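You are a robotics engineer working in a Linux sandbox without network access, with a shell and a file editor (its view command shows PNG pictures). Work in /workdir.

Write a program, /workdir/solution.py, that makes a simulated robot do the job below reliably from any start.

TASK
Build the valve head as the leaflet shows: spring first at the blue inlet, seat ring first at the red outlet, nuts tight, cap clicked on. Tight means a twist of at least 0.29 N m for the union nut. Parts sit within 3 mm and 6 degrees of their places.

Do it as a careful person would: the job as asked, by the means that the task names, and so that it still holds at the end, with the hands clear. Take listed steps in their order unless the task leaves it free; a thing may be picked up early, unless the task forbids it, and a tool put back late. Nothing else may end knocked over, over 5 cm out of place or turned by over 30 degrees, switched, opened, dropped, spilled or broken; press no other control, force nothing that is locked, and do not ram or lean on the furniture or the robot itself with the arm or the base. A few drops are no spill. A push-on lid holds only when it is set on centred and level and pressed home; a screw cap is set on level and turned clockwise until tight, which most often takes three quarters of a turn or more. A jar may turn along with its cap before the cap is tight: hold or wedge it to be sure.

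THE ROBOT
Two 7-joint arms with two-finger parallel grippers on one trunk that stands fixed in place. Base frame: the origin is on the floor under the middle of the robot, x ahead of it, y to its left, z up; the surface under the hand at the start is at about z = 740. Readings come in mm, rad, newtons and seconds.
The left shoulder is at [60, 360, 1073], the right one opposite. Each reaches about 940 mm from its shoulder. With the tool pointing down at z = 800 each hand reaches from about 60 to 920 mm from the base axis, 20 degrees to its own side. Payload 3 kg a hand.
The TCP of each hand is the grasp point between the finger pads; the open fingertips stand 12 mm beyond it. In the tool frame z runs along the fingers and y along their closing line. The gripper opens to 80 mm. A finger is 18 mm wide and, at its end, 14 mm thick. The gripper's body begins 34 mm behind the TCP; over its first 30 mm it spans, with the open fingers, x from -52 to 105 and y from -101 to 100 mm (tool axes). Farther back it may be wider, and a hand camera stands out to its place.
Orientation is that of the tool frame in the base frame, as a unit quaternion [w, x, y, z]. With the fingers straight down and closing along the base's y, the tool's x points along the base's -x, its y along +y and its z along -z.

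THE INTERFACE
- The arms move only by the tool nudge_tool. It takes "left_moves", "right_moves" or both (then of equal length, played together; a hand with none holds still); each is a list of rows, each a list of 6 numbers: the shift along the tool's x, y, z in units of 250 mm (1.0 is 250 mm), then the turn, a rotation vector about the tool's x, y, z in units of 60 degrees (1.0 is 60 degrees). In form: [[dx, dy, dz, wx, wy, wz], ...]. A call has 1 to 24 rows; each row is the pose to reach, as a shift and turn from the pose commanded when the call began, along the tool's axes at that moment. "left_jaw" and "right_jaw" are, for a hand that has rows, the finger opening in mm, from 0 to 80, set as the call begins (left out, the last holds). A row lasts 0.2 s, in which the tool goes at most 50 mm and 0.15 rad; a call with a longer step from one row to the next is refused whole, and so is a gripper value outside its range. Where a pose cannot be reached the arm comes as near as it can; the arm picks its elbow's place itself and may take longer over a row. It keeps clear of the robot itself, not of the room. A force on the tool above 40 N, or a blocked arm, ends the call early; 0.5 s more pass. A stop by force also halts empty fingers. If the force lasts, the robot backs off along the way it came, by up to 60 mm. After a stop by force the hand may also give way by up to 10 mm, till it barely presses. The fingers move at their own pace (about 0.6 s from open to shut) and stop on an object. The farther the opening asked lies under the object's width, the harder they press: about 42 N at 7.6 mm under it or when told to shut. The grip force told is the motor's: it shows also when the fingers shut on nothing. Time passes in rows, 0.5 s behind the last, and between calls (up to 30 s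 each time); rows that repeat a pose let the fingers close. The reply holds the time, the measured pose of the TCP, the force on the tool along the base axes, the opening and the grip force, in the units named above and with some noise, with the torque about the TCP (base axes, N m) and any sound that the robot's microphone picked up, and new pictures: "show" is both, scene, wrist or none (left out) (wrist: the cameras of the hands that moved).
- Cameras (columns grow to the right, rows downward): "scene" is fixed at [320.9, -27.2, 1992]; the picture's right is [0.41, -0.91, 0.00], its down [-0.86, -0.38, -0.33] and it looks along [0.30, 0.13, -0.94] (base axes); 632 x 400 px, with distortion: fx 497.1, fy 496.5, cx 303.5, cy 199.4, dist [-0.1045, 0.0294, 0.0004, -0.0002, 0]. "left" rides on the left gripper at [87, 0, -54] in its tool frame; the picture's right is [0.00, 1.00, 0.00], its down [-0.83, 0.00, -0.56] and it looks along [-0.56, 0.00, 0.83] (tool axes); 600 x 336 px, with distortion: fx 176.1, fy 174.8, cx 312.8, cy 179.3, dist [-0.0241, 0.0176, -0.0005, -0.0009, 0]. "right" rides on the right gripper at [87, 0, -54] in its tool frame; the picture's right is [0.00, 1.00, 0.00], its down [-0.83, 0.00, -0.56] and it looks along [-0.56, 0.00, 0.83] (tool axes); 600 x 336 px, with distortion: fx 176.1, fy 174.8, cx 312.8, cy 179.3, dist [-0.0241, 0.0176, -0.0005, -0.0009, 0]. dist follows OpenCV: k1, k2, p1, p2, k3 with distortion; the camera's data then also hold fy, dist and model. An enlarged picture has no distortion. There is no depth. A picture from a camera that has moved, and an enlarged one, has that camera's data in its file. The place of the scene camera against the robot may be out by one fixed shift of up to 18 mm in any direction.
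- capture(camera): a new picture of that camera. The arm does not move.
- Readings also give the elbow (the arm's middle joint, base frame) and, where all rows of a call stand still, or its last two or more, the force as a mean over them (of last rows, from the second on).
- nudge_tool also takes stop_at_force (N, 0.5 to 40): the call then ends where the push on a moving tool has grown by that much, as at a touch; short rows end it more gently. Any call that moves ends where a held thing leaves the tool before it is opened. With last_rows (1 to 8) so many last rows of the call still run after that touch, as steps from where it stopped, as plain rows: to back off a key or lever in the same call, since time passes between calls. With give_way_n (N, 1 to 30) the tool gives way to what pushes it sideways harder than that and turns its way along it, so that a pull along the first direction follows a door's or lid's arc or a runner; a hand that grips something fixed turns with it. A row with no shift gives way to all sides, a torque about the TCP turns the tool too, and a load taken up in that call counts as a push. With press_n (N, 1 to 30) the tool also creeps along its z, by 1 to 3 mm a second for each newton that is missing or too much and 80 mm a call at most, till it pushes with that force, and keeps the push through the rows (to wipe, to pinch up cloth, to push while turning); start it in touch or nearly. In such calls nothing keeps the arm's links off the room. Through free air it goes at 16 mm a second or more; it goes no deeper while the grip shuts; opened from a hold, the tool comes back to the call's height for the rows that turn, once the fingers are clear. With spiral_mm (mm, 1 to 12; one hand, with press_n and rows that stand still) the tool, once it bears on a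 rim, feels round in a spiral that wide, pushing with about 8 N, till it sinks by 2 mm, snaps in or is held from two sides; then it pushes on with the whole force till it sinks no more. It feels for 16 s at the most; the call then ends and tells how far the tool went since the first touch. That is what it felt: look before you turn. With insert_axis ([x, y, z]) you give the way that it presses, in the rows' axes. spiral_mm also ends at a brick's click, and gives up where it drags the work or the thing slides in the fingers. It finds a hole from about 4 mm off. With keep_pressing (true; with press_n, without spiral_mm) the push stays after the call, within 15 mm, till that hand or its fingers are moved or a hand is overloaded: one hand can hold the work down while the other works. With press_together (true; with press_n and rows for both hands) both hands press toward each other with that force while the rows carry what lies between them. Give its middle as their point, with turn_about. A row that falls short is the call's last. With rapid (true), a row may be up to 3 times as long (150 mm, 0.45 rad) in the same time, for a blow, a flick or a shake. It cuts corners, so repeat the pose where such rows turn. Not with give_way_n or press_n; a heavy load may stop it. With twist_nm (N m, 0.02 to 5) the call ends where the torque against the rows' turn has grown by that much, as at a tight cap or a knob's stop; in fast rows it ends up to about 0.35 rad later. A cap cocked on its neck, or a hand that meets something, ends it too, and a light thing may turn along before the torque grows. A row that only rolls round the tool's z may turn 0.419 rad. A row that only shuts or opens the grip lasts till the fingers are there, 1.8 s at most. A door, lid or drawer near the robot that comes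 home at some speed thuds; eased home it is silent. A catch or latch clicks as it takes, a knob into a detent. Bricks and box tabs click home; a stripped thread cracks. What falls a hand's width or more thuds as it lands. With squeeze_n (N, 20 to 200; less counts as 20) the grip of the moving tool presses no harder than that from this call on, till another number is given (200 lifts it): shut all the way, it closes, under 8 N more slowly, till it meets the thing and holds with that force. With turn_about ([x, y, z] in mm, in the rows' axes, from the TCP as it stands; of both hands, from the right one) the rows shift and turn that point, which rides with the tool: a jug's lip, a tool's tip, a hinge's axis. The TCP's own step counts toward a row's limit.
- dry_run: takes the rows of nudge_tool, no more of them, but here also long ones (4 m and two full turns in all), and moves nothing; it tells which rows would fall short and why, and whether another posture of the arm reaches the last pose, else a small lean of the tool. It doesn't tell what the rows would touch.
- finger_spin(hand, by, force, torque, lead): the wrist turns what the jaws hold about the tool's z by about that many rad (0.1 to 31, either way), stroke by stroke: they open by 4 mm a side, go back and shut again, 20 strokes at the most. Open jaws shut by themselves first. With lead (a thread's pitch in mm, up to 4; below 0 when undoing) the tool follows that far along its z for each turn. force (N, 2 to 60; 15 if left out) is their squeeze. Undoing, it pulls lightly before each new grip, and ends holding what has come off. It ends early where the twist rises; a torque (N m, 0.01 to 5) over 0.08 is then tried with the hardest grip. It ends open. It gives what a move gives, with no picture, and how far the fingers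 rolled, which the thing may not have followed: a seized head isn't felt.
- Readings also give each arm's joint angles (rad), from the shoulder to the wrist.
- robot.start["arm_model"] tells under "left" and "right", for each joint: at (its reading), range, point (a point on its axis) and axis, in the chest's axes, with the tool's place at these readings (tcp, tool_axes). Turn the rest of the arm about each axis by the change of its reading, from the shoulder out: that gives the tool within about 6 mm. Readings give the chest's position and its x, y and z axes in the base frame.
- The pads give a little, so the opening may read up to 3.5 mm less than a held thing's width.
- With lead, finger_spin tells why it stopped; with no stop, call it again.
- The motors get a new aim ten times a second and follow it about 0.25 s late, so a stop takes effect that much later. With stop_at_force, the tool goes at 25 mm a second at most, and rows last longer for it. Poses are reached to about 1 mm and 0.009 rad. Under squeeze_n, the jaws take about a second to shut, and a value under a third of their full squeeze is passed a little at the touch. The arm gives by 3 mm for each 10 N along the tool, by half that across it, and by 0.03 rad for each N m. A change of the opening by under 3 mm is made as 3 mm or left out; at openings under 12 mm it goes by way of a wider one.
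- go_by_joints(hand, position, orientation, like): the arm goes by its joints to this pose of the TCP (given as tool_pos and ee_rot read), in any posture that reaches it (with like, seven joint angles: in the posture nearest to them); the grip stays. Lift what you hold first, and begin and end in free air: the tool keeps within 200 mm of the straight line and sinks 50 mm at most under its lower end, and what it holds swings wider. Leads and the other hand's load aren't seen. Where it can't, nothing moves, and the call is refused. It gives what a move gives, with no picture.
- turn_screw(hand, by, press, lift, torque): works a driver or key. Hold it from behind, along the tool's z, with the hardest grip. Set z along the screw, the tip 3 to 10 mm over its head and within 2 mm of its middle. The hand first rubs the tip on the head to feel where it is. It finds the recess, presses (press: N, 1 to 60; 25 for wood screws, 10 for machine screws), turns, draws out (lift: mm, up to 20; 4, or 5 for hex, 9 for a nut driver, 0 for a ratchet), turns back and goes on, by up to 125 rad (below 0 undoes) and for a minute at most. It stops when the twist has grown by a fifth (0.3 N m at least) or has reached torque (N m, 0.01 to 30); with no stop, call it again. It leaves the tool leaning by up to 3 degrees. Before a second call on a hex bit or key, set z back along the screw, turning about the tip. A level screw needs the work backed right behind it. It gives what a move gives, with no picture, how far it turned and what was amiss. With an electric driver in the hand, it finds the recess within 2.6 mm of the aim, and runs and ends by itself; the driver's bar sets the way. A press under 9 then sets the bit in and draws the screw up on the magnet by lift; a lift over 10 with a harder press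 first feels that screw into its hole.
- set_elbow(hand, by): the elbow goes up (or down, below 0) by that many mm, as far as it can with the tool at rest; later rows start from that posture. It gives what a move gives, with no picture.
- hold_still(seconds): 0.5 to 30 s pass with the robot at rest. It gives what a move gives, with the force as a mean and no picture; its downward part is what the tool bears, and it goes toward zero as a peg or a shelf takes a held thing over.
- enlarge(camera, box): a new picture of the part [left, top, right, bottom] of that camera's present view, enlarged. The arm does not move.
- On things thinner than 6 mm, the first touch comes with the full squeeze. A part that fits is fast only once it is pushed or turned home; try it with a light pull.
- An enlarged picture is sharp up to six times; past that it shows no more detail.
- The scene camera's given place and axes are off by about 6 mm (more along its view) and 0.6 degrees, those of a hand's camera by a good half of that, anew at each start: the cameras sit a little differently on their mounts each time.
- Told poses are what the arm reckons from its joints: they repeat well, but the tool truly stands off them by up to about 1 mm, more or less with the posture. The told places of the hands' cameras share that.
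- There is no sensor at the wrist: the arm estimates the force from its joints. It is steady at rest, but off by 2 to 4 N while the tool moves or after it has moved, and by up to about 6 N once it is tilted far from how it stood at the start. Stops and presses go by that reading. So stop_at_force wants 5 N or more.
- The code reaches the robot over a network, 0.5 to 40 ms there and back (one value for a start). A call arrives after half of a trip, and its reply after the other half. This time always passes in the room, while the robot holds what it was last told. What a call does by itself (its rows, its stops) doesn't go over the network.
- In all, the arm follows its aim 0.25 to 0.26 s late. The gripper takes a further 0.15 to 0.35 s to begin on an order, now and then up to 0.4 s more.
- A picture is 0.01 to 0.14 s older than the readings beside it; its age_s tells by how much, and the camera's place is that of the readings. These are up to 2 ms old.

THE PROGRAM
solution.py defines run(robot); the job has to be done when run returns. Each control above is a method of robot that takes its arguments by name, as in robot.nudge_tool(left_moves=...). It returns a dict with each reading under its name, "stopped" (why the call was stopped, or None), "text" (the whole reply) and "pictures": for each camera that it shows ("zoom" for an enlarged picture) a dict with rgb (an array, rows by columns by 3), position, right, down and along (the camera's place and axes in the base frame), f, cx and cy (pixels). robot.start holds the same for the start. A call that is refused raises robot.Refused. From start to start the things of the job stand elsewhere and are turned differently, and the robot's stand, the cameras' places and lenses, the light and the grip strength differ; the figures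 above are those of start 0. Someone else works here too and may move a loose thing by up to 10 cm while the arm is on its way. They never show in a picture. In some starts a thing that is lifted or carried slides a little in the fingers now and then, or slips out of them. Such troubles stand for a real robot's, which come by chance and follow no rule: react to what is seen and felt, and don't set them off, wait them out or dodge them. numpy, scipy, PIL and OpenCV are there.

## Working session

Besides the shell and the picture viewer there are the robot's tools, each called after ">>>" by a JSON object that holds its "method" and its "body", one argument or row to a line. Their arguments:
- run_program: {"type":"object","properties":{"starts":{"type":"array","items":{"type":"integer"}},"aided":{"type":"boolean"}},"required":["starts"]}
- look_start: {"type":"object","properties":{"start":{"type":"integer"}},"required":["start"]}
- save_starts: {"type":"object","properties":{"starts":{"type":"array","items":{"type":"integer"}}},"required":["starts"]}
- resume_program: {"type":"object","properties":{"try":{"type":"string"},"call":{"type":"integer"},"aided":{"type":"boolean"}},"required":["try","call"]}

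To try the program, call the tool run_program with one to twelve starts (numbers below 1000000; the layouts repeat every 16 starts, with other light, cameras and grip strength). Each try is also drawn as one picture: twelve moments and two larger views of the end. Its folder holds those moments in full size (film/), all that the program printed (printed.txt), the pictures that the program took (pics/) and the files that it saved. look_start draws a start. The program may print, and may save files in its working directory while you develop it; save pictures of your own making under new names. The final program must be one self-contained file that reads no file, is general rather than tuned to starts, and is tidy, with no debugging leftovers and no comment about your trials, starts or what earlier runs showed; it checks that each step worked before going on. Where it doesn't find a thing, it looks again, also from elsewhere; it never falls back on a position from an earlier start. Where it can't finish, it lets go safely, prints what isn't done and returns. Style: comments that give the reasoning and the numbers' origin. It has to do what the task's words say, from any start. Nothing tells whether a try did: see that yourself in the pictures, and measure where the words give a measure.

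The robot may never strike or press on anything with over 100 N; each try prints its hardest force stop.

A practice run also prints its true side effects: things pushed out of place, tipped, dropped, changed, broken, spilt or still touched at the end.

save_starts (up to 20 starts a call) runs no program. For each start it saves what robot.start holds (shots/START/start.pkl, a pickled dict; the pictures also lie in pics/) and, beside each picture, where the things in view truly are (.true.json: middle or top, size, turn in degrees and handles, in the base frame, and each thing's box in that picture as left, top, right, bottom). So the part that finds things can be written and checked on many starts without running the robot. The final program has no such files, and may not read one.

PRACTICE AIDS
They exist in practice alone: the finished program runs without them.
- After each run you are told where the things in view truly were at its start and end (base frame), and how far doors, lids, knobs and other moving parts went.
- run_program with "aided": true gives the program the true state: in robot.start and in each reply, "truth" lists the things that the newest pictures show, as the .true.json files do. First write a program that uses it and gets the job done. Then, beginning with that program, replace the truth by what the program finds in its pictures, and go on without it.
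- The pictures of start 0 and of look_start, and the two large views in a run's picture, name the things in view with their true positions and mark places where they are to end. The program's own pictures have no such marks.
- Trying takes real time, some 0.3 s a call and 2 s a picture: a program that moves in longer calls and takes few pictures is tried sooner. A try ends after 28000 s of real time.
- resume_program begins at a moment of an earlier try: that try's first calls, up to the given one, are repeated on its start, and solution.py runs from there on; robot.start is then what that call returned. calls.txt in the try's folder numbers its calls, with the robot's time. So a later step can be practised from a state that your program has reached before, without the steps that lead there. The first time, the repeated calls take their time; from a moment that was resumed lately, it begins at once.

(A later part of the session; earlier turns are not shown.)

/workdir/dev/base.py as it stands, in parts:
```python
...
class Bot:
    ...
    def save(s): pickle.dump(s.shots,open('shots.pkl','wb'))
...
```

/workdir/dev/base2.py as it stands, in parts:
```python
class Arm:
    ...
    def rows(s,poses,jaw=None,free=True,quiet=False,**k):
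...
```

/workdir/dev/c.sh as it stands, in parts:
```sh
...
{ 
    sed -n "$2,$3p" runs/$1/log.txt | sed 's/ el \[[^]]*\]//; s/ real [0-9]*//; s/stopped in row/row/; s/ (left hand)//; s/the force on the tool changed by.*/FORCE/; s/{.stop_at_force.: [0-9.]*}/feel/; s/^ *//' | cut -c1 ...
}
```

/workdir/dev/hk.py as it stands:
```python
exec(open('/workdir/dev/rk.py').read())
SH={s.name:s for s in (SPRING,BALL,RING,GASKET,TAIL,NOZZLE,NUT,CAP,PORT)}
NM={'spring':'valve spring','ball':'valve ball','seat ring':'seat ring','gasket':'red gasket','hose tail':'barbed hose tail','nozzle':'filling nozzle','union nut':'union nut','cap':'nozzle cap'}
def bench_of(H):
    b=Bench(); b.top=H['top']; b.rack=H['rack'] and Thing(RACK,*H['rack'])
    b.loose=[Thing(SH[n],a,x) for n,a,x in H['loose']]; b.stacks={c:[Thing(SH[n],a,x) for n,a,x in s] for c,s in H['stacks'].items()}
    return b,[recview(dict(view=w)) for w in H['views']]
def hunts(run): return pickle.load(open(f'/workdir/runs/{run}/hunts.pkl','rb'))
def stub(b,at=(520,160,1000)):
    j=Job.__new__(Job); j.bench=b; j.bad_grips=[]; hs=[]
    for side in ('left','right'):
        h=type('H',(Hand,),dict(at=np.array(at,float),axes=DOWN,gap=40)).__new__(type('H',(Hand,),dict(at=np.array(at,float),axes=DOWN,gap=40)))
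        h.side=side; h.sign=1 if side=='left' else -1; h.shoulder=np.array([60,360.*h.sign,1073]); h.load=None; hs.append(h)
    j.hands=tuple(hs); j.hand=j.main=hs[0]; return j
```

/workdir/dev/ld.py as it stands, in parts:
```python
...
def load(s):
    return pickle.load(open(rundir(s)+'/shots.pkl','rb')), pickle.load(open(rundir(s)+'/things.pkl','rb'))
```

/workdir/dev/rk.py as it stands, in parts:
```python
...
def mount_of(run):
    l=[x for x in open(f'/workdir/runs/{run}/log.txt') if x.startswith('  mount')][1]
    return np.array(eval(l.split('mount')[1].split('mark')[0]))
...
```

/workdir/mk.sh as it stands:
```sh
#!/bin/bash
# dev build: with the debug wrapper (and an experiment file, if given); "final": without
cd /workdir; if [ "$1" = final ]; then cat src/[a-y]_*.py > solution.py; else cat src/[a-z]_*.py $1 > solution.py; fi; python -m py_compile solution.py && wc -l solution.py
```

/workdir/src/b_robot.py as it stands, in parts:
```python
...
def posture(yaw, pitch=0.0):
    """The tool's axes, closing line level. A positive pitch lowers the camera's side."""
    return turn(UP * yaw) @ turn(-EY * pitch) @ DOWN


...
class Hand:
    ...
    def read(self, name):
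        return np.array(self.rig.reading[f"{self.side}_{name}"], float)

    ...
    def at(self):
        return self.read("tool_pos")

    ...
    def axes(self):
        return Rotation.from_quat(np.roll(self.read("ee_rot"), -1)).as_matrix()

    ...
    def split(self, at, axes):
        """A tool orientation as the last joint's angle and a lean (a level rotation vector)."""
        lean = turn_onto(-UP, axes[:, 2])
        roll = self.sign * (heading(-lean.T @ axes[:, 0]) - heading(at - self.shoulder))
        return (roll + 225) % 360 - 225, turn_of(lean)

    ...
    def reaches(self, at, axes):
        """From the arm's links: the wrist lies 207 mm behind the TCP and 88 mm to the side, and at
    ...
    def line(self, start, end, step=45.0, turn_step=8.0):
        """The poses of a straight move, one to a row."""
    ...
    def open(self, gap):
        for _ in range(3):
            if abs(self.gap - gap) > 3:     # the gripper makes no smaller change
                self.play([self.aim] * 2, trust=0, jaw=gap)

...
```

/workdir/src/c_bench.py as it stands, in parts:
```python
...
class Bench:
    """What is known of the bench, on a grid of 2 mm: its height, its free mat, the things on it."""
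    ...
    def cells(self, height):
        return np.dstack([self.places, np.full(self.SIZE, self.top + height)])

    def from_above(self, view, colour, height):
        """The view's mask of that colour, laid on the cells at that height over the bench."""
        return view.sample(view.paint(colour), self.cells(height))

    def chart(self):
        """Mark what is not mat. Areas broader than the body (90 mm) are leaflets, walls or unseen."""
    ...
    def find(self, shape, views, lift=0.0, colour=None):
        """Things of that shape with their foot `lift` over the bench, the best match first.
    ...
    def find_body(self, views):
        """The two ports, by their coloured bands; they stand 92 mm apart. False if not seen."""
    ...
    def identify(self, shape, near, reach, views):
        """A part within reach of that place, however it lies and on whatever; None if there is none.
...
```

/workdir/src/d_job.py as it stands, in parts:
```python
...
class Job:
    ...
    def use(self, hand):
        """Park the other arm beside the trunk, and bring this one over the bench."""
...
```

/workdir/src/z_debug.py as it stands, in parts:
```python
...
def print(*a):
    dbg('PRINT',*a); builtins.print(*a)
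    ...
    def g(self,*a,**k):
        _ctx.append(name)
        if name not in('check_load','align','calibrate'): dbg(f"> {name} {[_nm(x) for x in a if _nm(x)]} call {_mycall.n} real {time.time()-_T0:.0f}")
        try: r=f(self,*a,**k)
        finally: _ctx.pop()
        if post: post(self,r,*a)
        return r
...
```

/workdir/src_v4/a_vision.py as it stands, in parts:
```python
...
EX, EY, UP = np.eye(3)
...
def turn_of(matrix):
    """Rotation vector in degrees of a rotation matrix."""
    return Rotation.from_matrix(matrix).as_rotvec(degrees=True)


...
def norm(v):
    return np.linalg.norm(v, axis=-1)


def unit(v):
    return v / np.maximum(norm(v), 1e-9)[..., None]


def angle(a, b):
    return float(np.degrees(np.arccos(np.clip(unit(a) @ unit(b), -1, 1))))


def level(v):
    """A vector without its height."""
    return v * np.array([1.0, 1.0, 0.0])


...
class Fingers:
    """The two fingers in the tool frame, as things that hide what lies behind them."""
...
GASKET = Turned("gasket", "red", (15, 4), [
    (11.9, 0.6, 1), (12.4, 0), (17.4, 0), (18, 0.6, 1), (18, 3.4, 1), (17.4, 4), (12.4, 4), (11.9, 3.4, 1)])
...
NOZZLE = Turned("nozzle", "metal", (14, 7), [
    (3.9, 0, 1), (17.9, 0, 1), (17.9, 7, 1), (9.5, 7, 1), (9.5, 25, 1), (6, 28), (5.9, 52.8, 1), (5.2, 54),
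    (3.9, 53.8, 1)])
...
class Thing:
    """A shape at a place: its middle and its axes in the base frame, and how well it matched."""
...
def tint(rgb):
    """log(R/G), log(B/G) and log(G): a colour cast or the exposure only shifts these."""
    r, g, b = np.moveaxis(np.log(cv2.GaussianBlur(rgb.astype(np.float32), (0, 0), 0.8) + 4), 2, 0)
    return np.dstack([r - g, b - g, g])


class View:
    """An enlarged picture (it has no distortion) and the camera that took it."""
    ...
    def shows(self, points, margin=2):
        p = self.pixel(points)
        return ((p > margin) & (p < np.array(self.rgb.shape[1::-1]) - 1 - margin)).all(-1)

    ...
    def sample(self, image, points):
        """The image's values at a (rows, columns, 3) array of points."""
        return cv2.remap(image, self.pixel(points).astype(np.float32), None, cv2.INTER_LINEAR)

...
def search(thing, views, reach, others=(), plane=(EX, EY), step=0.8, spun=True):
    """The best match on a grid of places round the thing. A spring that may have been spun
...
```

```bash
cd /workdir; cat dev/raw.py; cat dev/rk.py; ls runs/034_start2/pics | head -4; ls runs/034_start2/pics | wc -l; grep -n "^> survey\|DROP" runs/034_start2/log.txt | cut -c1-80 | head -12
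```

```text
import numpy as np
from scipy.spatial.transform import Rotation as R
class X:
    def __init__(s,robot): s.r=robot; s.last=robot.start
    @property
    def p(s): return np.array(s.last['left_tool_pos'])
    @property
    def A(s): return R.from_quat(np.roll(s.last['left_ee_rot'],-1)).as_matrix()
    def mv(s,ds,tag='',**k):
        s.last=s.r.nudge_tool(left_moves=[list(np.array(d,float)@s.A/250)+[0,0,0] for d in ds],**k)
        if tag: s.say(tag)
    def to(s,p,step=3,**k):
        d=np.array(p)-s.p; n=min(23,int(np.linalg.norm(d)/step)+1); s.mv([d*(i+1)/n for i in range(n)]+[d],**k)
    def jaw(s,g,tag='',n=2,**k): s.mv([[0,0,0]]*n,tag,left_jaw=g,**k)
    def thing(s,name='red gasket'):
        t=[t for t in s.r.enlarge(camera='left',box=[200,150,400,300])['truth'] if t['name']==name]
        return min(t,key=lambda t:np.linalg.norm(s.p-t['centre'])) if t else None
    def say(s,tag):
        t=s.thing(); print(tag,s.p,s.last['left_finger_gap'],s.last['left_grip_force'],t and (t['centre'],t['tilt'],t['size']),(s.last['stopped'] or '')[:40])
import sys,json,glob,pickle,re
sys.path.insert(0,'/workdir/dev')
for f in sorted(glob.glob('/workdir/src/[a-y]_*.py')): exec(compile(open(f).read(),f,'exec'))
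def mount_of(run):
    l=[x for x in open(f'/workdir/runs/{run}/log.txt') if x.startswith('  mount')][1]
    return np.array(eval(l.split('mount')[1].split('mark')[0]))
def pics(run,n=None,mount=None):
    out=[]; m=mount_of(run) if mount is None else mount
    for f in sorted(glob.glob(f'/workdir/runs/{run}/pics/*zoom.png'))[:n]:
        p=json.load(open(f[:-3]+'json')); p['rgb']=cv2.imread(f)[...,::-1].copy()
        v=View(p,m,MAT_TINT,Thing(Fingers(80),[0,0,3000])); v.name=f; out.append(v)
    mat=np.median(tint(out[0].rgb)[...,:2],axis=(0,1))
    for v in out: v.mat=mat
    return out
def ortho(v,c,z,hx,hy,k):
    X,Y=np.meshgrid(np.arange(hx,-hx,-1/k),np.arange(hy,-hy,-1/k),indexing='ij')
    return v.sample(v.rgb,np.dstack([X+c[0],Y+c[1],X*0+z]))
def recview(r):
    w=r['view']; g,at,ax=w['fingers']
    v=View.__new__(View); v.rgb=cv2.imdecode(w['rgb'],1); v.f=w['f']; v.middle=w['middle']; v.told=w['told']; v.mat=w['mat']; v.fingers=Thing(Fingers(g),at,ax); v.fields={}; v.eye=w['eye']; v.axes=w['axes']
    return v
000_left.json
000_left.png
000_right.json
000_right.png
880
6:> survey [] call 5 real 2
120:PRINT DROP nozzle body [641.0, 59.0, 1002.0] [([655.0, 47.0, 752.0], 104)]
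123:> survey [] call 92 real 72
366:PRINT DROP union nut mat [486.0, 288.0, 1001.0] [([462.0, 321.0, 749.0], 0)]
369:> survey [] call 284 real 239
452:PRINT DROP hose tail body [581.0, 54.0, 1001.0] [([564.0, 169.0, 755.0], 102
455:> survey [] call 360 real 280
599:> survey [] call 448 real 389
637:> survey [] call 493 real 407
783:> survey [] call 584 real 510
822:> survey [] call 630 real 526
964:> survey [] call 716 real 623
```

```bash
cd /workdir; python - <<'EOF'
import re,glob,collections,numpy as np
d=collections.defaultdict(list)
for f in glob.glob('runs/031*/log.txt')+glob.glob('runs/026*/log.txt'):
    for l in open(f):
        m=re.search(r'\[(examine|inspect|align|check_load)\] ([a-z ]+) at .* tilt ([\d.]+) score ([\d.]+) col ([\d.]+)',l)
        if m: d[m[1],m[2]].append((float(m[4]),float(m[5])))
for k in sorted(d):
    a=np.array(d[k]); print(k,len(a),np.sort(a[:,0])[:6],np.median(a[:,0]),'col',np.sort(a[:,1])[:3])
EOF
cat > dev/st.py <<'EOF'
exec(open('/workdir/dev/rk.py').read())
def survey_views(run,call):
    fs=[f for f in sorted(glob.glob(f'/workdir/runs/{run}/pics/*zoom.png'),key=lambda f:int(f.split('/')[-1].split('_')[0]))]
    m=mount_of(run); out=[]; mat=None
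    for f in fs:
        n=int(f.split('/')[-1].split('_')[0])
        p=json.load(open(f[:-3]+'json'))
        if mat is None: mat=np.median(tint(cv2.imread(f)[...,::-1].copy())[...,:2],axis=(0,1)); continue
        if n<call: continue
        p['rgb']=cv2.imread(f)[...,::-1].copy(); out.append(View(p,m,mat,Thing(Fingers(80),[0,0,3000])))
        if len(out)==12: break
    return out
EOF
ls runs/034_start2/pics | sed -n 5,40p | tr '\n' ' '; sed -n 358,366p runs/034_start2/calls.txt | cut -c1-100
```

```text
('align', 'nozzle') 9 [0.75 0.77 0.8  0.8  0.81 0.81] 0.81 col [0. 0. 0.]
('align', 'port') 124 [0.6  0.65 0.65 0.65 0.66 0.66] 0.73 col [0. 0. 0.]
('align', 'union nut') 9 [0.6  0.62 0.62 0.63 0.65 0.66] 0.65 col [1. 1. 1.]
('check_load', 'ball') 46 [0.84 0.86 0.87 0.87 0.88 0.88] 0.93 col [0.52 0.58 0.58]
('check_load', 'cap') 21 [0.44 0.53 0.55 0.57 0.58 0.59] 0.69 col [0.18 0.24 0.25]
('check_load', 'gasket') 116 [0.18 0.2  0.2  0.2  0.21 0.21] 0.69 col [0. 0. 0.]
('check_load', 'hose tail') 18 [0.61 0.61 0.62 0.63 0.63 0.66] 0.68 col [0.83 0.88 0.88]
('check_load', 'nozzle') 19 [0.66 0.66 0.66 0.66 0.66 0.67] 0.71 col [0. 0. 0.]
('check_load', 'seat ring') 40 [0.6  0.63 0.63 0.63 0.65 0.66] 0.72 col [0.   0.01 0.05]
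('check_load', 'spring') 45 [0.42 0.43 0.43 0.43 0.45 0.47] 0.54 col [0.82 0.88 0.91]
('check_load', 'union nut') 39 [0.52 0.55 0.62 0.62 0.63 0.64] 0.68 col [1. 1. 1.]
('examine', 'ball') 26 [0.91 0.92 0.92 0.93 0.93 0.93] 0.94 col [0.5  0.54 0.58]
('examine', 'cap') 11 [0.87 0.88 0.88 0.89 0.91 0.92] 0.92 col [1. 1. 1.]
('examine', 'gasket') 307 [0.05 0.08 0.41 0.53 0.67 0.68] 0.87 col [0.17 0.25 0.81]
('examine', 'hose tail') 10 [0.63 0.64 0.66 0.67 0.67 0.69] 0.6799999999999999 col [0.89 1.   1.  ]
('examine', 'nozzle') 13 [0.72 0.73 0.75 0.77 0.79 0.79] 0.79 col [1. 1. 1.]
('examine', 'seat ring') 22 [0.01 0.05 0.86 0.88 0.89 0.89] 0.905 col [0.  0.  0.6]
('examine', 'spring') 23 [0.57 0.58 0.58 0.58 0.59 0.6 ] 0.61 col [0.99 0.99 0.99]
('examine', 'union nut') 23 [0.54 0.54 0.57 0.57 0.58 0.6 ] 0.64 col [1. 1. 1.]
('inspect', 'ball') 20 [0.5  0.5  0.62 0.64 0.65 0.65] 0.73 col [0.69 0.9  0.95]
('inspect', 'cap') 16 [0.63 0.63 0.64 0.66 0.67 0.74] 0.78 col [0.76 1.   1.  ]
('inspect', 'gasket') 56 [0.04 0.05 0.06 0.07 0.07 0.08] 0.55 col [0. 0. 0.]
('inspect', 'hose tail') 8 [0.71 0.75 0.75 0.76 0.77 0.78] 0.765 col [0.98 1.   1.  ]
('inspect', 'nozzle') 8 [0.79 0.81 0.83 0.84 0.84 0.84] 0.84 col [1. 1. 1.]
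('inspect', 'port') 121 [0.34 0.35 0.37 0.37 0.37 0.37] 0.75 col [0. 0. 0.]
('inspect', 'seat ring') 80 [0.36 0.37 0.38 0.39 0.39 0.39] 0.555 col [0. 0. 0.]
('inspect', 'spring') 95 [0.33 0.33 0.33 0.34 0.34 0.35] 0.47 col [1. 1. 1.]
('inspect', 'union nut') 64 [0.62 0.66 0.69 0.69 0.69 0.7 ] 0.77 col [0.9 0.9 0.9]
000_scene.json 000_scene.png 006_zoom.json 006_zoom.png 012_zoom.json 012_zoom.png 016_zoom.json 016_zoom.png 020_zoom.json 020_zoom.png 025_zoom.json 025_zoom.png 029_zoom.json 029_zoom.png 035_zoom.json 035_zoom.png 040_zoom.json 040_zoom.png 045_zoom.json 045_zoom.png 048_zoom.json 048_zoom.png 051_zoom.json 051_zoom.png 054_zoom.json 054_zoom.png 058_zoom.json 058_zoom.png 062_zoom.json 062_zoom.png 064_zoom.json 064_zoom.png 068_zoom.json 068_zoom.png 072_zoom.json 072_zoom.png 358 521.3 s nudge_tool
359 522.0 s nudge_tool
360 522.0 s enlarge
361 524.4 s nudge_tool
362 525.6 s go_by_joints
363 527.9 s nudge_tool
364 528.9 s go_by_joints
365 529.6 s nudge_tool
366 529.6 s enlarge
```

```bash
cd /workdir; cat > /tmp/a.py <<'EOF'
exec(open('/workdir/dev/st.py').read())
b=Bench(); rows=[]
for call in (5,362):
    V=survey_views('034_start2',call); out=[]
    for h in (0,10):
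        pts=b.cells(h); seen=np.array([v.shows(pts) for v in V]); mat=np.array([b.from_above(v,'mat',h) for v in V])
        cover=((1-mat)*seen).sum(0)/np.maximum(seen.sum(0),1); out.append(np.dstack([cover*255]*3))
    rgb=sum(v.sample(v.rgb,pts)*s[...,None].astype(float) for v,s in zip(V,seen))/np.maximum(seen.sum(0),1)[...,None]; out.append(rgb)
    rows.append(np.hstack([o[60:400,210:620][::-1,::-1] for o in out]))
cv2.imwrite('/tmp/a.png',cv2.resize(np.vstack(rows).astype(np.uint8)[...,::-1],None,fx=1.25,fy=1.25))
EOF
python /tmp/a.py
```

```text
(no output)
```

View /tmp/a.png

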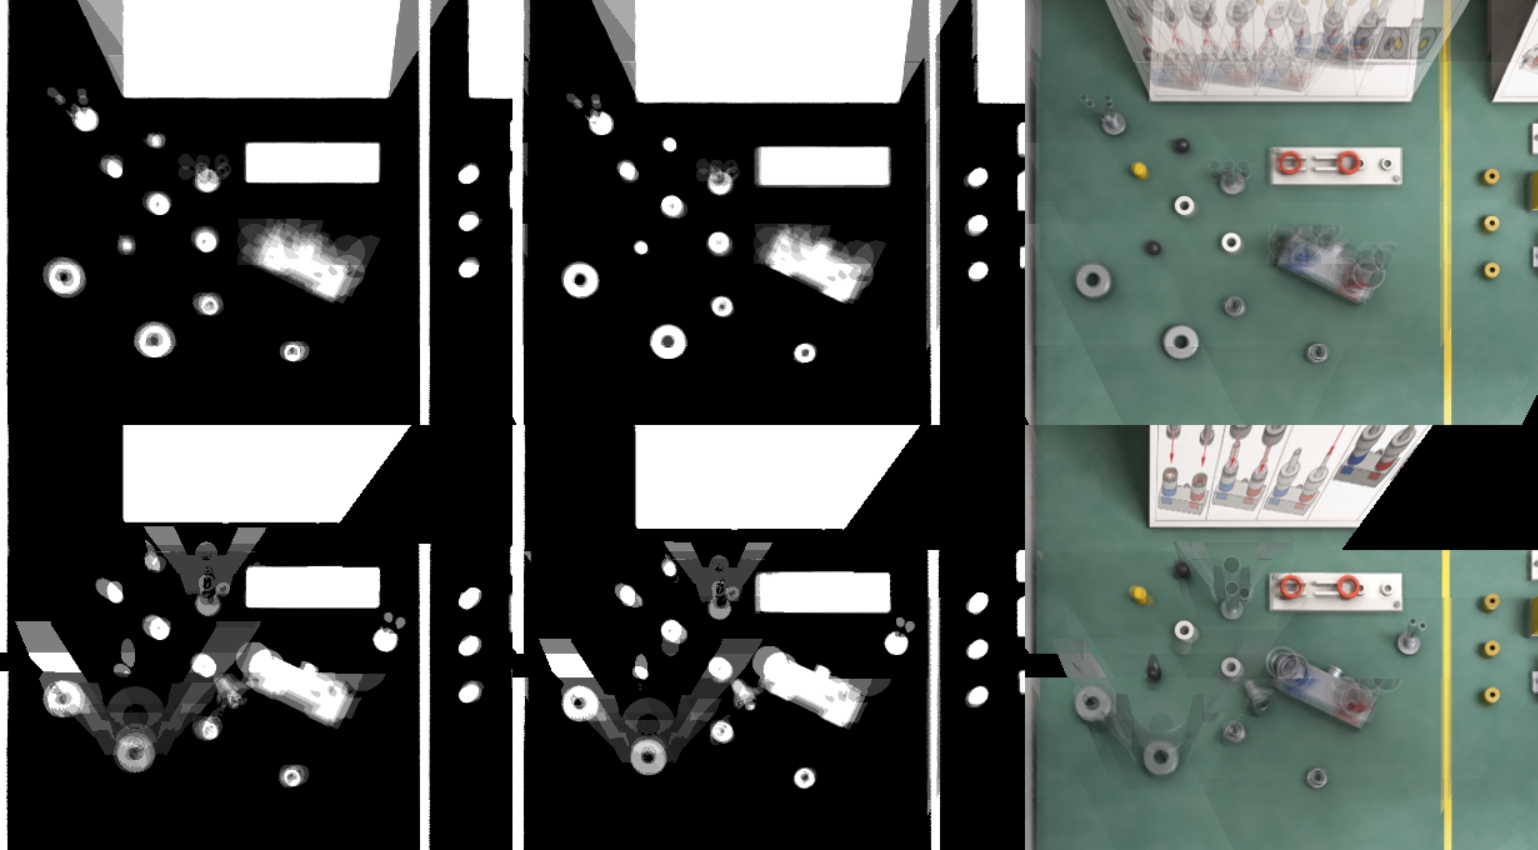

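```bash
cd /workdir; f(){ grep -v "^    mv\|identify cpu\|^> locate\|^> hunt\|^> pick\|^> examine" runs/$1/log.txt | sed -n "/$2/,\$p" | head -$3 | sed 's/ real [0-9]*//' | cut -c1-175; }; f 034_start6 "DROP gasket" 8; echo; f 034_start12 "DROP nozzle" 24 | grep -v try; echo; f 034_start12 "True\|68 calls" 30 | cut -c1-150 | tail -28
```

```text
PRINT DROP gasket body [496.0, 128.0, 1002.0] [([499.0, 137.0, 742.0], 180)]
> survey [] call 102
> plan [] call 143
PRINT  M: there is no room to take the gasket
> plan [] call 143
PRINT  M: there is no room to take the gasket
> plan [] call 143
PRINT  M: there is no room to take the gasket

PRINT DROP nozzle body [675.0, -78.0, 1001.0] [([670.0, -53.0, 752.0], 104)]
> survey [] call 2286
  hunt [640.0, -78.0, 864.0] 50 -> None truth [([670.0, -53.0, 752.0], 104)]

  grip left [766.0, 333.0, 758.5] yaw -20 pitch 0 lack 0.0
  fit#72 [examine] cap at [765.5, 332.5, 750.5] tilt 0.0 score 0.93 col 1.00 | err [-0.5, -1.5, 0.5] tilt 0
> plan [] call 2359
  grip left [765.5, 332.5, 758.5] yaw -20 pitch 0 lack 0.0
> close_on [] call 2362
PRINT  M: the fingers did not close on the cap as they should
> plan [] call 2364
  grip left [765.5, 332.5, 758.5] yaw 10 pitch 0 lack 0.0
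  fit#73 [examine] cap at [750.3, 316.0, 750.5] tilt 0.0 score 0.00 col 0.00 | err [30.3, 50.0, 0.5] tilt 0
  try [739.4, 298.7, 763.6] tilt 102.1 score 0.02 col [0.0, 0.0, 0.0]
  try [740.5, 289.2, 754.8] tilt 106.0 score 0.02 col [0.0, 0.0, 0.0]
  try [740.4, 303.4, 775.8] tilt 35.9 score 0.05 col [0.0, 0.0, 0.0]
  try [738.6, 294.6, 764.3] tilt 36.4 score 0.03 col [0.0, 0.0, 0.0]
  try [732.5, 305.2, 771.3] tilt 35.3 score 0.05 col [0.0, 0.0, 0.0]
  try [729.7, 303.2, 770.5] tilt 37.6 score 0.02 col [0.0, 0.0, 0.0]
  try [739.2, 298.9, 763.5] tilt 97.3 score 0.02 col [0.0, 0.0, 0.0]
  try [740.6, 296.6, 763.1] tilt 105.5 score 0.02 col [0.0, 0.0, 0.0]
  try [736.7, 299.9, 762.1] tilt 10.6 score 0.02 col [0.0, 0.0, 0.0]
  try [736.5, 300.4, 762.6] tilt 9.9 score 0.02 col [0.0, 0.0, 0.0]
  try [737.4, 301.4, 764.4] tilt 13.3 score 0.02 col [0.0, 0.0, 0.0]
  try [737.6, 298.1, 760.7] tilt 9.5 score 0.02 col [0.0, 0.0, 0.0]
  try [736.6, 303.0, 771.2] tilt 35.8 score 0.05 col [0.0, 0.0, 0.0]
  try [738.6, 294.4, 764.2] tilt 36.5 score 0.03 col [0.0, 0.0, 0.0]
  try [735.1, 294.7, 754.3] tilt 100.3 score 0.02 col [0.0, 0.0, 0.0]
  try [738.1, 287.2, 749.6] tilt 102.6 score 0.02 col [0.0, 0.0, 0.0]
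  hunt [766.0, 332.0, 750.0] 24 -> None truth [([720.0, 266.0, 750.0], 0)]
PRINT  M: the cap is not where and as it was thought to be
> survey [] call 2379
```

View /workdir/runs/034_start6/map.png

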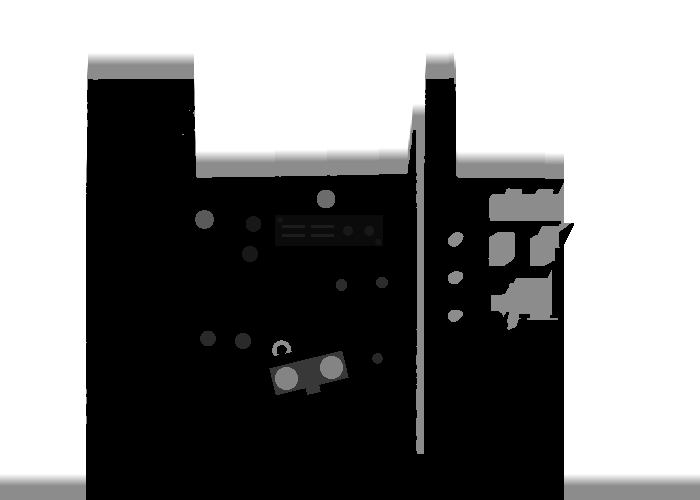

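```bash
cd /workdir; grep -v "^    mv\|identify cpu\|^> locate\|^> hunt\|^> pick\|^> examine\|  try" runs/034_start12/log.txt | sed -n '/DROP nozzle/,$p' | head -8 | cut -c1-170; cat > /tmp/a.py <<'EOF'
exec(open('/workdir/dev/hk.py').read())
H=[h for h in hunts('034_start12') if h['shape']=='nozzle'][-1]; b,V=bench_of(H)
t=b.identify(NOZZLE,H['near'],H['reach'],V); print(t.at,t.axis,t.score,[x for x in H['truth'] if 'nozzle' in x['name']][0]['centre'],{c:s[0].at for c,s in b.stacks.items()},[(o.shape.name,o.at.round()) for o in b.loose])
V=survey=None
exec(open('/workdir/dev/st.py').read())
V=survey_views('034_start6',104); b=Bench(); b.surveys={0:V}; b.chart(); b.find_body(V); print([(g.at.round(),round(g.score,2)) for l in (11,0) for g in b.find(GASKET,V,l)], {c:s[0].at for c,s in b.stacks.items()})
EOF
python /tmp/a.py
```

```text
PRINT DROP nozzle body [675.0, -78.0, 1001.0] [([670.0, -53.0, 752.0], 104)]
> survey [] call 2286 real 2256
  hunt [640.0, -78.0, 864.0] 50 -> None truth [([670.0, -53.0, 752.0], 104)]
  hunt [615.0, -63.0, 774.0] 80 -> ([669.6, -53.4, 750.9], 104, 0.46) truth [([670.0, -53.0, 752.0], 104)]
> plan [] call 2354 real 2349
PRINT  M: there is no room to take the nozzle
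> plan [] call 2354 real 2350
PRINT  M: there is no room to take the nozzle
[669.61666219 -53.40126966 750.884573  ] [-0.0863338   0.96580408 -0.24447689] 0.4625228067266489 [670.0, -53.0, 752.0] {'blue': array([611. , -18. , 773.5]), 'red': array([ 618.84601836, -108.45782601,  773.5       ])} [('ball', array([530.,  86., 752.])), ('union nut', array([527., 408., 750.])), ('union nut', array([418., 260., 750.])), ('ball', array([628., 252., 752.])), ('gasket', array([739.,  61., 754.])), ('cap', array([766., 333., 750.])), ('gasket', array([740., 121., 754.])), ('hose tail', array([463., 133., 763.]))]
[(array([496., 135., 753.]), np.float64(0.8)), (array([732.,  46., 753.]), np.float64(0.77)), (array([749., 118., 753.]), np.float64(0.71)), (array([ 573., -376.,  753.]), np.float64(0.09)), (array([470., 127., 753.]), np.float64(0.03)), (array([760.,  55., 753.]), np.float64(0.02)), (array([702.,  44., 753.]), np.float64(0.02)), (array([505., 163., 753.]), np.float64(0.02)), (array([720., 110., 753.]), np.float64(0.02)), (array([718.,  19., 753.]), np.float64(0.01)), (array([774., 137., 753.]), np.float64(0.01)), (array([499., 136., 742.]), np.float64(0.89)), (array([754., 118., 742.]), np.float64(0.59)), (array([726.,  43., 742.]), np.float64(0.56)), (array([753., 110., 742.]), np.float64(0.11)), (array([ 580., -387.,  742.]), np.float64(0.08)), (array([ 553., -378.,  742.]), np.float64(0.05)), (array([724., 118., 742.]), np.float64(0.02)), (array([756.,  42., 742.]), np.float64(0.02)), (array([472., 146., 742.]), np.float64(0.02)), (array([701.,  20., 742.]), np.float64(0.02)), (array([762., 146., 742.]), np.float64(0.01)), (array([693.,  40., 742.]), np.float64(0.01))] {'blue': array([464.,  37., 773.]), 'red': array([442., 126., 773.])}
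```

```bash
cd /workdir; cat > dev/x7.py <<'EOF'


def run(robot):
    j=Job(robot); h=j.hands[0]; j.use(h); rng=np.random.default_rng(int(abs(robot.start['left_tool_pos'][0])*10)); out=[]
    for n in range(500):
        at=np.array([rng.uniform(340,900),rng.uniform(-150,480),rng.uniform(757,830)])
        pitch=rng.choice([0,10,-10,20,-20,25,-25,32,-32,-40,-48,-52,-62]); yaw=rng.uniform(-180,180); ax=posture(yaw,pitch)
        if not -195<h.split(at,ax)[0]<105: continue
        flange=at-207*ax[:,2]-h.shoulder
        if norm(flange)>800: continue
        mid=(at+60*UP-120*unit(level(at-h.shoulder))*(norm(level(at-h.shoulder))>700),posture(yaw))
        poses=(h.line(h.aim,mid,150,25)+h.line(mid,(at,ax),150,10))
        if len(poses)>24: continue
        a,A=h.aim
        rows=[np.r_[(p-a)@A/250,turn_of(A.T@r)/60].tolist() for p,r in poses]
        try: t=robot.dry_run(left_moves=rows)['text']
        except robot.Refused as e: continue
        out.append((at,yaw,pitch,len(rows),t))
    pickle.dump(out,open('dry.pkl','wb')); print(len(out))
EOF
./mk.sh dev/x7.py
```

```text
1833 solution.py
```

>>> {"method": "run_program", "body": {
  "starts": [1,2,3]
}}

```text
start 1: the program ran to its end; ended at 15 s after 354 calls; force stops 0; side effects: none; picture: runs/035_start1/film.png
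truly, at the start (base frame, mm): valve head body middle [496.0, 26.0, 773.0], turned -62.0 degrees; valve spring middle [642.0, 172.0, 750.0], turned 107.0 degrees; valve ball middle [657.0, 90.0, 751.0], turned -81.0 degrees; seat ring middle [618.0, 228.0, 746.0], turned -106.0 degrees; red gasket middle [734.0, 125.0, 756.0], turned -83.0 degrees; seat ring middle [563.0, 338.0, 746.0], turned -16.0 degrees; valve ball middle [596.0, 62.0, 751.0], turned -143.0 degrees; valve spring middle [481.0, 297.0, 750.0], turned -110.0 degrees; red gasket middle [733.0, -6.0, 752.0], turned -72.0 degrees; barbed hose tail middle [717.0, 194.0, 762.0], turned 69.0 degrees; filling nozzle middle [693.0, 257.0, 767.0], turned -171.0 degrees; union nut middle [501.0, 415.0, 749.0], turned -171.0 degrees; union nut middle [666.0, 441.0, 749.0], turned 3.0 degrees; nozzle cap middle [624.0, 351.0, 750.0], turned -9.0 degrees; coil nut middle [642.0, -207.0, 746.0], turned -90.0 degrees; coil nut middle [717.0, -207.0, 746.0], turned -90.0 degrees
truly, at the end (base frame, mm): valve head body middle [496.0, 26.0, 773.0], turned -62.0 degrees; valve spring middle [642.0, 172.0, 750.0], turned 107.0 degrees; valve ball middle [657.0, 90.0, 751.0], turned -81.0 degrees; seat ring middle [618.0, 228.0, 746.0], turned -106.0 degrees; red gasket middle [734.0, 125.0, 756.0], turned -83.0 degrees; seat ring middle [563.0, 338.0, 746.0], turned -16.0 degrees; valve ball middle [596.0, 62.0, 751.0], turned -143.0 degrees; valve spring middle [481.0, 297.0, 750.0], turned -110.0 degrees; red gasket middle [733.0, -6.0, 752.0], turned -72.0 degrees; barbed hose tail middle [717.0, 194.0, 762.0], turned 69.0 degrees; filling nozzle middle [693.0, 257.0, 767.0], turned -171.0 degrees; union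 nut middle [501.0, 415.0, 749.0], turned -171.0 degrees; union nut middle [666.0, 441.0, 749.0], turned 3.0 degrees; nozzle cap middle [624.0, 351.0, 750.0], turned -9.0 degrees; coil nut middle [567.0, -207.0, 746.0], turned -90.0 degrees; blue valve middle [692.0, -367.0, 773.0], turned -90.0 degrees
346

start 2: the program ran to its end; ended at 8 s after 332 calls; force stops 0; side effects: none; picture: runs/035_start2/film.png
truly, at the start (base frame, mm): valve head body middle [574.0, 56.0, 773.0], turned -116.0 degrees; valve spring middle [434.0, 72.0, 750.0], turned 17.0 degrees; valve ball middle [601.0, 333.0, 751.0], turned 6.0 degrees; seat ring middle [611.0, 210.0, 746.0], turned -80.0 degrees; red gasket middle [735.0, 116.0, 756.0], turned -76.0 degrees; seat ring middle [670.0, 285.0, 746.0], turned -76.0 degrees; valve ball middle [766.0, 287.0, 751.0], turned -7.0 degrees; valve spring middle [508.0, 204.0, 750.0], turned -90.0 degrees; red gasket middle [736.0, 23.0, 756.0], turned -98.0 degrees; barbed hose tail middle [707.0, 208.0, 762.0], turned -104.0 degrees; filling nozzle middle [803.0, 399.0, 767.0], turned -13.0 degrees; union nut middle [450.0, 289.0, 749.0], turned 91.0 degrees; union nut middle [548.0, 428.0, 749.0], turned -156.0 degrees; nozzle cap middle [725.0, 355.0, 750.0], turned -86.0 degrees; coil nut middle [567.0, -207.0, 746.0], turned -90.0 degrees; coil nut middle [642.0, -207.0, 746.0], turned -90.0 degrees
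truly, at the end (base frame, mm): valve head body middle [574.0, 56.0, 773.0], turned -116.0 degrees; valve spring middle [434.0, 72.0, 750.0], turned 17.0 degrees; valve ball middle [601.0, 333.0, 751.0], turned 6.0 degrees; seat ring middle [611.0, 210.0, 746.0], turned -80.0 degrees; red gasket middle [735.0, 116.0, 756.0], turned -76.0 degrees; seat ring middle [670.0, 285.0, 746.0], turned -76.0 degrees; valve ball middle [766.0, 287.0, 751.0], turned -7.0 degrees; valve spring middle [508.0, 204.0, 750.0], turned -90.0 degrees; red gasket middle [736.0, 23.0, 756.0], turned -98.0 degrees; barbed hose tail middle [707.0, 208.0, 762.0], turned -104.0 degrees; filling nozzle middle [803.0, 399.0, 767.0], turned -13.0 degrees; union nut middle [450.0, 289.0, 749.0], turned 91.0 degrees; union nut middle [548.0, 428.0, 749.0], turned -156.0 degrees; nozzle cap middle [725.0, 355.0, 750.0], turned -86.0 degrees; coil nut middle [567.0, -207.0, 746.0], turned -90.0 degrees; blue valve middle [692.0, -367.0, 773.0], turned -90.0 degrees
327

start 3: the program ran to its end; ended at 11 s after 332 calls; force stops 0; side effects: none; picture: runs/035_start3/film.png
truly, at the start (base frame, mm): valve head body middle [638.0, 78.0, 773.0], turned 84.0 degrees; valve spring middle [728.0, 258.0, 750.0], turned -128.0 degrees; valve ball middle [671.0, 252.0, 751.0], turned -76.0 degrees; seat ring middle [712.0, 189.0, 746.0], turned -3.0 degrees; red gasket middle [788.0, 174.0, 756.0], turned -89.0 degrees; seat ring middle [652.0, 316.0, 746.0], turned 164.0 degrees; valve ball middle [683.0, -28.0, 751.0], turned -92.0 degrees; valve spring middle [575.0, 325.0, 750.0], turned 53.0 degrees; red gasket middle [784.0, 98.0, 756.0], turned -85.0 degrees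; barbed hose tail middle [838.0, 271.0, 762.0], turned 82.0 degrees; filling nozzle middle [798.0, 363.0, 767.0], turned 157.0 degrees; union nut middle [502.0, 359.0, 749.0], turned 161.0 degrees; union nut middle [669.0, 459.0, 749.0], turned -18.0 degrees; nozzle cap middle [775.0, 427.0, 750.0], turned -80.0 degrees; coil nut middle [617.0, -157.0, 746.0], turned -90.0 degrees
truly, at the end (base frame, mm): valve head body middle [638.0, 78.0, 773.0], turned 84.0 degrees; valve spring middle [728.0, 258.0, 750.0], turned -128.0 degrees; valve ball middle [671.0, 252.0, 751.0], turned -76.0 degrees; seat ring middle [712.0, 189.0, 746.0], turned -3.0 degrees; red gasket middle [788.0, 174.0, 756.0], turned -89.0 degrees; seat ring middle [652.0, 316.0, 746.0], turned 164.0 degrees; valve ball middle [683.0, -28.0, 751.0], turned -92.0 degrees; valve spring middle [575.0, 325.0, 750.0], turned 53.0 degrees; red gasket middle [784.0, 98.0, 756.0], turned -85.0 degrees; barbed hose tail middle [838.0, 271.0, 762.0], turned 82.0 degrees; filling nozzle middle [798.0, 363.0, 767.0], turned 157.0 degrees; union nut middle [502.0, 359.0, 749.0], turned 161.0 degrees; union nut middle [669.0, 459.0, 749.0], turned -18.0 degrees; nozzle cap middle [775.0, 427.0, 750.0], turned -80.0 degrees; coil nut middle [617.0, -157.0, 746.0], turned -90.0 degrees; blue valve middle [742.0, -317.0, 773.0], turned -90.0 degrees
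327
```

```bash
cd /workdir; cat > /tmp/a.py <<'EOF'
exec(open('/workdir/dev/hk.py').read())
import collections
D=sum((pickle.load(open(f,'rb')) for f in glob.glob('runs/035*/dry.pkl')),[])
print(collections.Counter(re.sub(r'[\d.]+','#',d[4])[:150] for d in D).most_common(9))
h=stub(Bench()).hands[0]
def feats(at,axes):
    z,span=axes[:,2],at-h.shoulder
    out=unit(level(span-207*z)); aside=unit(out-(out@z)*z)
    for i in range(3):
        wrist=span-207*z-88*aside; L=norm(wrist); out=unit(level(wrist))
        fa=angle(wrist,-UP)-np.degrees(np.arccos(np.clip((L*L+393**2-327**2)/(2*393*L),-1,1)))-12
        f=out*np.sin(np.radians(fa))-UP*np.cos(np.radians(fa))
        if i==0: L0=L; bend=fa-np.degrees(np.arctan2(z@out,-z[2])); side=abs(np.degrees(np.arcsin(z@np.cross(UP,out))))
        if bend>5: aside=unit(f-(f@z)*z)
    q7=np.degrees(np.arctan2(np.cross(aside,-axes[:,0])@-z,aside@-axes[:,0])); q7=(q7+225)%360-225
    return L0,L,bend,side,q7,h.split(at,axes)[0]
R=[]
for at,yaw,pitch,n,t in D:
    ok='short' not in t or 'no row' in t.lower(); ax=posture(yaw,pitch); R.append((ok,h.reaches(at,ax),pitch,*feats(at,ax)))
R=np.array(R,float); np.save('/tmp/R.npy',R)
ok,old,pitch,L0,L,bend,side,q7,roll=R.T; ok=ok>0; old=old>0
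print('old: false yes',(old&~ok).sum(),'yes',old.sum(),'ok',ok.sum())
new=(L0>230)&(L0<708)&(bend>np.minimum(1.5*side-22,5))&(roll>-188)&(roll<98)
print('new',(new&~ok).sum(),new.sum())
for i in np.where(new&~ok)[0]: print(R[i,1:].round().astype(int),D[i][3],re.sub(r'\s+',' ',D[i][4])[:130])
EOF
python /tmp/a.py 2>&1 | cut -c1-900 | head -70
```

```text
[('every row is in reach', 872), ('left hand would fall short: row #, #, #, #, # (row #: joint # at its end (# is at the shoulder); short by # mm and # rad; another posture of the arm r', 21), ('left hand would fall short: row #, #, #, # (row #: joint # at its end (# is at the shoulder); short by # mm and # rad; another posture of the arm reac', 19), ('left hand would fall short: row #, #, #, #, #, # (row #: joint # at its end (# is at the shoulder); short by # mm and # rad; another posture of the ar', 18), ('left hand would fall short: row #, #, # (row #: joint # at its end (# is at the shoulder); short by # mm and # rad; another posture of the arm reaches', 17), ('left hand would fall short: row #, # (row #: joint # at its end (# is at the shoulder); short by # mm and # rad; another posture of the arm reaches th', 16), ('left hand would fall short: row #, #, #, #, #, #, # (row #: joint
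old: false yes 60 yes 787 ok 872
new 44 739
[   1  -10  283  283   -2    4 -154 -157] 9 left hand would fall short: row 8, 9 (row 8: joint 7 at its end (1 is at the shoulder); short by 3.0 mm and 0.576 rad; another pos
[   0   10  507  507   40    2 -169 -166] 9 left hand would fall short: row 8, 9 (row 8: joint 7 at its end (1 is at the shoulder); short by 2.0 mm and 0.524 rad; another pos
[   0   20  492  492   49    2 -177 -175] 12 left hand would fall short: row 8, 9, 10, 11, 12 (row 8: joint 7 at its end (1 is at the shoulder); short by 2.0 mm and 0.698 rad;
[   0   10  576  576   48    2 -172 -170] 10 left hand would fall short: row 9, 10 (row 9: joint 7 at its end (1 is at the shoulder); short by 2.0 mm and 0.524 rad; another po
[   1    0  554  554   32    0 -162 -162] 10 left hand would fall short: row 8, 9, 10 (row 8: joint 7 at its end (1 is at the shoulder); short by 5.0 mm and 1.012 rad; another
[   0   20  319  319   29    2 -182 -187] 11 left hand would fall short: row 8, 9, 10, 11 (row 8: joint 7 at its end (1 is at the shoulder); short by 2.0 mm and 0.436 rad; ano
[   1    0  421  421   17    0 -145 -145] 9 left hand would fall short: row 8, 9 (row 8: joint 7 at its end (1 is at the shoulder); short by 5.0 mm and 0.82 rad; another post
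[   0   32  617  617   74    7 -170 -164] 13 left hand would fall short: row 8, 9, 10, 11, 12, 13 (row 8: joint 7 at its end (1 is at the shoulder); short by 5.0 mm and 0.925 
[   1  -10  495  495   12    0 -176 -178] 11 left hand would fall short: row 8, 9, 10, 11 (row 8: joint 7 at its end (1 is at the shoulder); short by 3.0 mm and 0.75 rad; anot
[   1  -32  584  592    7   17  -95 -150] 12 left hand would fall short: row 8, 9, 10, 11, 12 (row 8: joint 7 at its end (1 is at the shoulder); short by 5.0 mm and 0.873 rad;
[   0   20  322  322   35    0 -180 -179] 11 left hand would fall short: row 9, 10, 11 (row 9: joint 7 at its end (1 is at the shoulder); short by 2.0 mm and 0.175 rad; anothe
[   0   10  431  431   30    1 -175 -172] 10 left hand would fall short: row 8, 9, 10 (row 8: joint 7 at its end (1 is at the shoulder); short by 2.0 mm and 0.332 rad; another
[   1  -20  360  360  -12    7 -158 -163] 11 left hand would fall short: row 8, 9, 10, 11 (row 8: joint 7 at its end (1 is at the shoulder); short by 5.0 mm and 0.855 rad; ano
[   1    0  684  684   55    0 -177 -177] 10 left hand would fall short: row 9, 10 (row 9: joint 7 at its end (1 is at the shoulder); short by 2.0 mm and 0.454 rad; another po
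[   1  -20  702  702   36    2 -172 -174] 11 left hand would fall short: row 9, 10, 11 (row 9: joint 7 at its end (1 is at the shoulder); short by 4.0 mm and 0.611 rad; anothe
[   0   20  369  369   36    2 -183 -187] 11 left hand would fall short: row 8, 9, 10, 11 (row 8: joint 7 at its end (1 is at the shoulder); short by 2.0 mm and 0.436 rad; ano
[   1  -32  679  680   14    9 -139 -164] 12 left hand would fall short: row 8, 9, 10, 11, 12 (row 8: joint 7 at its end (1 is at the shoulder); short by 5.0 mm and 0.785 rad;
[   1  -32  686  687   17    9 -145 -165] 13 left hand would fall short: row 9, 10, 11, 12, 13 (row 9: joint 7 at its end (1 is at the shoulder); short by 5.0 mm and 0.785 rad
[   0   20  499  499   52    6 -168 -161] 10 left hand would fall short: row 8, 9, 10 (row 8: joint 2, 7 at its end (1 is at the shoulder); short by 4.0 mm and 0.559 rad; anot
[   0   10  458  458   34    2 -172 -169] 9 left hand would fall short: row 8, 9 (row 8: joint 7 at its end (1 is at the shoulder); short by 2.0 mm and 0.419 rad; another pos
[   1  -20  610  610   20    2 -189 -185] 12 left hand would fall short: row 8, 9, 10, 11, 12 (row 8: joint 7 at its end (1 is at the shoulder); short by 3.0 mm and 0.663 rad;
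[   0   20  548  548   54    2 -184 -186] 12 left hand would fall short: row 8, 9, 10, 11, 12 (row 8: joint 7 at its end (1 is at the shoulder); short by 5.0 mm and 0.855 rad;
[   0   10  490  490   40    1 -174 -172] 10 left hand would fall short: row 8, 9, 10 (row 8: joint 7 at its end (1 is at the shoulder); short by 3.0 mm and 0.768 rad; another
[   1  -32  671  671   16    3 -192 -185] 13 left hand would fall short: row 8, 9, 10, 11, 12, 13 (row 8: joint 7 at its end (1 is at the shoulder); short by 4.0 mm and 0.803 
[   0   20  671  671   75    2 -175 -174] 12 left hand would fall short: row 9, 10, 11, 12 (row 9: joint 7 at its end (1 is at the shoulder); short by 3.0 mm and 0.541 rad; an
[   1    0  498  498   31    0 -144 -144] 9 left hand would fall short: row 8, 9 (row 8: joint 7 at its end (1 is at the shoulder); short by 5.0 mm and 0.925 rad; another pos
[   0   20  589  589   63    6 -166 -160] 11 left hand would fall short: row 8, 9, 10, 11 (row 8: joint 7 at its end (1 is at the shoulder); short by 3.0 mm and 0.681 rad; ano
[   1    0  434  434   22    0 -136 -136] 9 left hand would fall short: row 8, 9 (row 8: joint 7 at its end (1 is at the shoulder); short by 5.0 mm and 0.995 rad; another pos
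[   0   25  597  598   66    8 -165 -157] 11 left hand would fall short: row 8, 9, 10, 11 (row 8: joint 7 at its end (1 is at the shoulder); short by 3.0 mm and 0.716 rad; ano
[   1  -25  476  476   -6    1 -183 -182] 13 left hand would fall short: row 10, 11, 12, 13 (row 10: joint 7 at its end (1 is at the shoulder); short by 2.0 mm and 0.332 rad; 
[   0   32  372  372   50    1 -179 -178] 13 left hand would fall short: row 9, 10, 11, 12, 13 (row 9: joint 7 at its end (1 is at the shoulder); short by 1.0 mm and 0.175 rad
[   1  -25  507  507   -1    2 -176 -177] 12 left hand would fall short: row 8, 9, 10, 11, 12 (row 8: joint 7 at its end (1 is at the shoulder); short by 4.0 mm and 0.82 rad; 
[   1  -10  508  509   17    4 -143 -155] 10 left hand would fall short: row 8, 9, 10 (row 8: joint 7 at its end (1 is at the shoulder); short by 6.0 mm and 1.1 rad; another p
[   1  -10  255  255   -1    0 -180 -180] 11 left hand would fall short: row 8, 9, 10, 11 (row 8: joint 7 at its end (1 is at the shoulder); short by 2.0 mm and 0.541 rad; ano
[   0   25  618  618   63   12 -157 -145] 11 left hand would fall short: row 8, 9, 10, 11 (row 8: joint 7 at its end (1 is at the shoulder); short by 6.0 mm and 0.942 rad; ano
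[   1  -48  686  686   -2    4 -172 -176] 14 left hand would fall short: row 8, 9, 10, 11, 12, 13, 14 (row 8: joint 7 at its end (1 is at the shoulder); short by 6.0 mm and 0.
[   1   10  576  576   43    6 -148 -140] 9 left hand would fall short: row 8, 9 (row 8: joint 7 at its end (1 is at the shoulder); short by 7.0 mm and 1.065 rad; another pos
[   1  -10  469  469    9    1 -165 -172] 10 left hand would fall short: row 8, 9, 10 (row 8: joint 7 at its end (1 is at the shoulder); short by 4.0 mm and 0.803 rad; another
[   1   10  692  692   69    4 -159 -157] 9 left hand would fall short: row 8, 9 (row 8: joint 7 at its end (1 is at the shoulder); short by 4.0 mm and 0.768 rad; another pos
[   0   32  373  373   48    2 -181 -185] 14 left hand would fall short: row 10, 11, 12, 13, 14 (row 10: joint 7 at its end (1 is at the shoulder); short by 1.0 mm and 0.052 r
[   1  -32  570  570   -1    1 -182 -181] 13 left hand would fall short: row 8, 9, 10, 11, 12, 13 (row 8: joint 7 at its end (1 is at the shoulder); short by 3.0 mm and 0.716 
[   1  -32  675  675   15    3 -192 -185] 13 left hand would fall short: row 8, 9, 10, 11, 12, 13 (row 8: joint 7 at its end (1 is at the shoulder); short by 4.0 mm and 0.803 
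[   1   10  430  430   28    4 -164 -155] 10 left hand would fall short: row 8, 9, 10 (row 8: joint 7 at its end (1 is at the shoulder); short by 3.0 mm and 0.611 rad; another
[   1  -32  502  502   -9    1 -177 -178] 13 left hand would fall short: row 8, 9, 10, 11, 12, 13 (row 8: joint 7 at its end (1 is at the shoulder); short by 4.0 mm and 0.82 r
```

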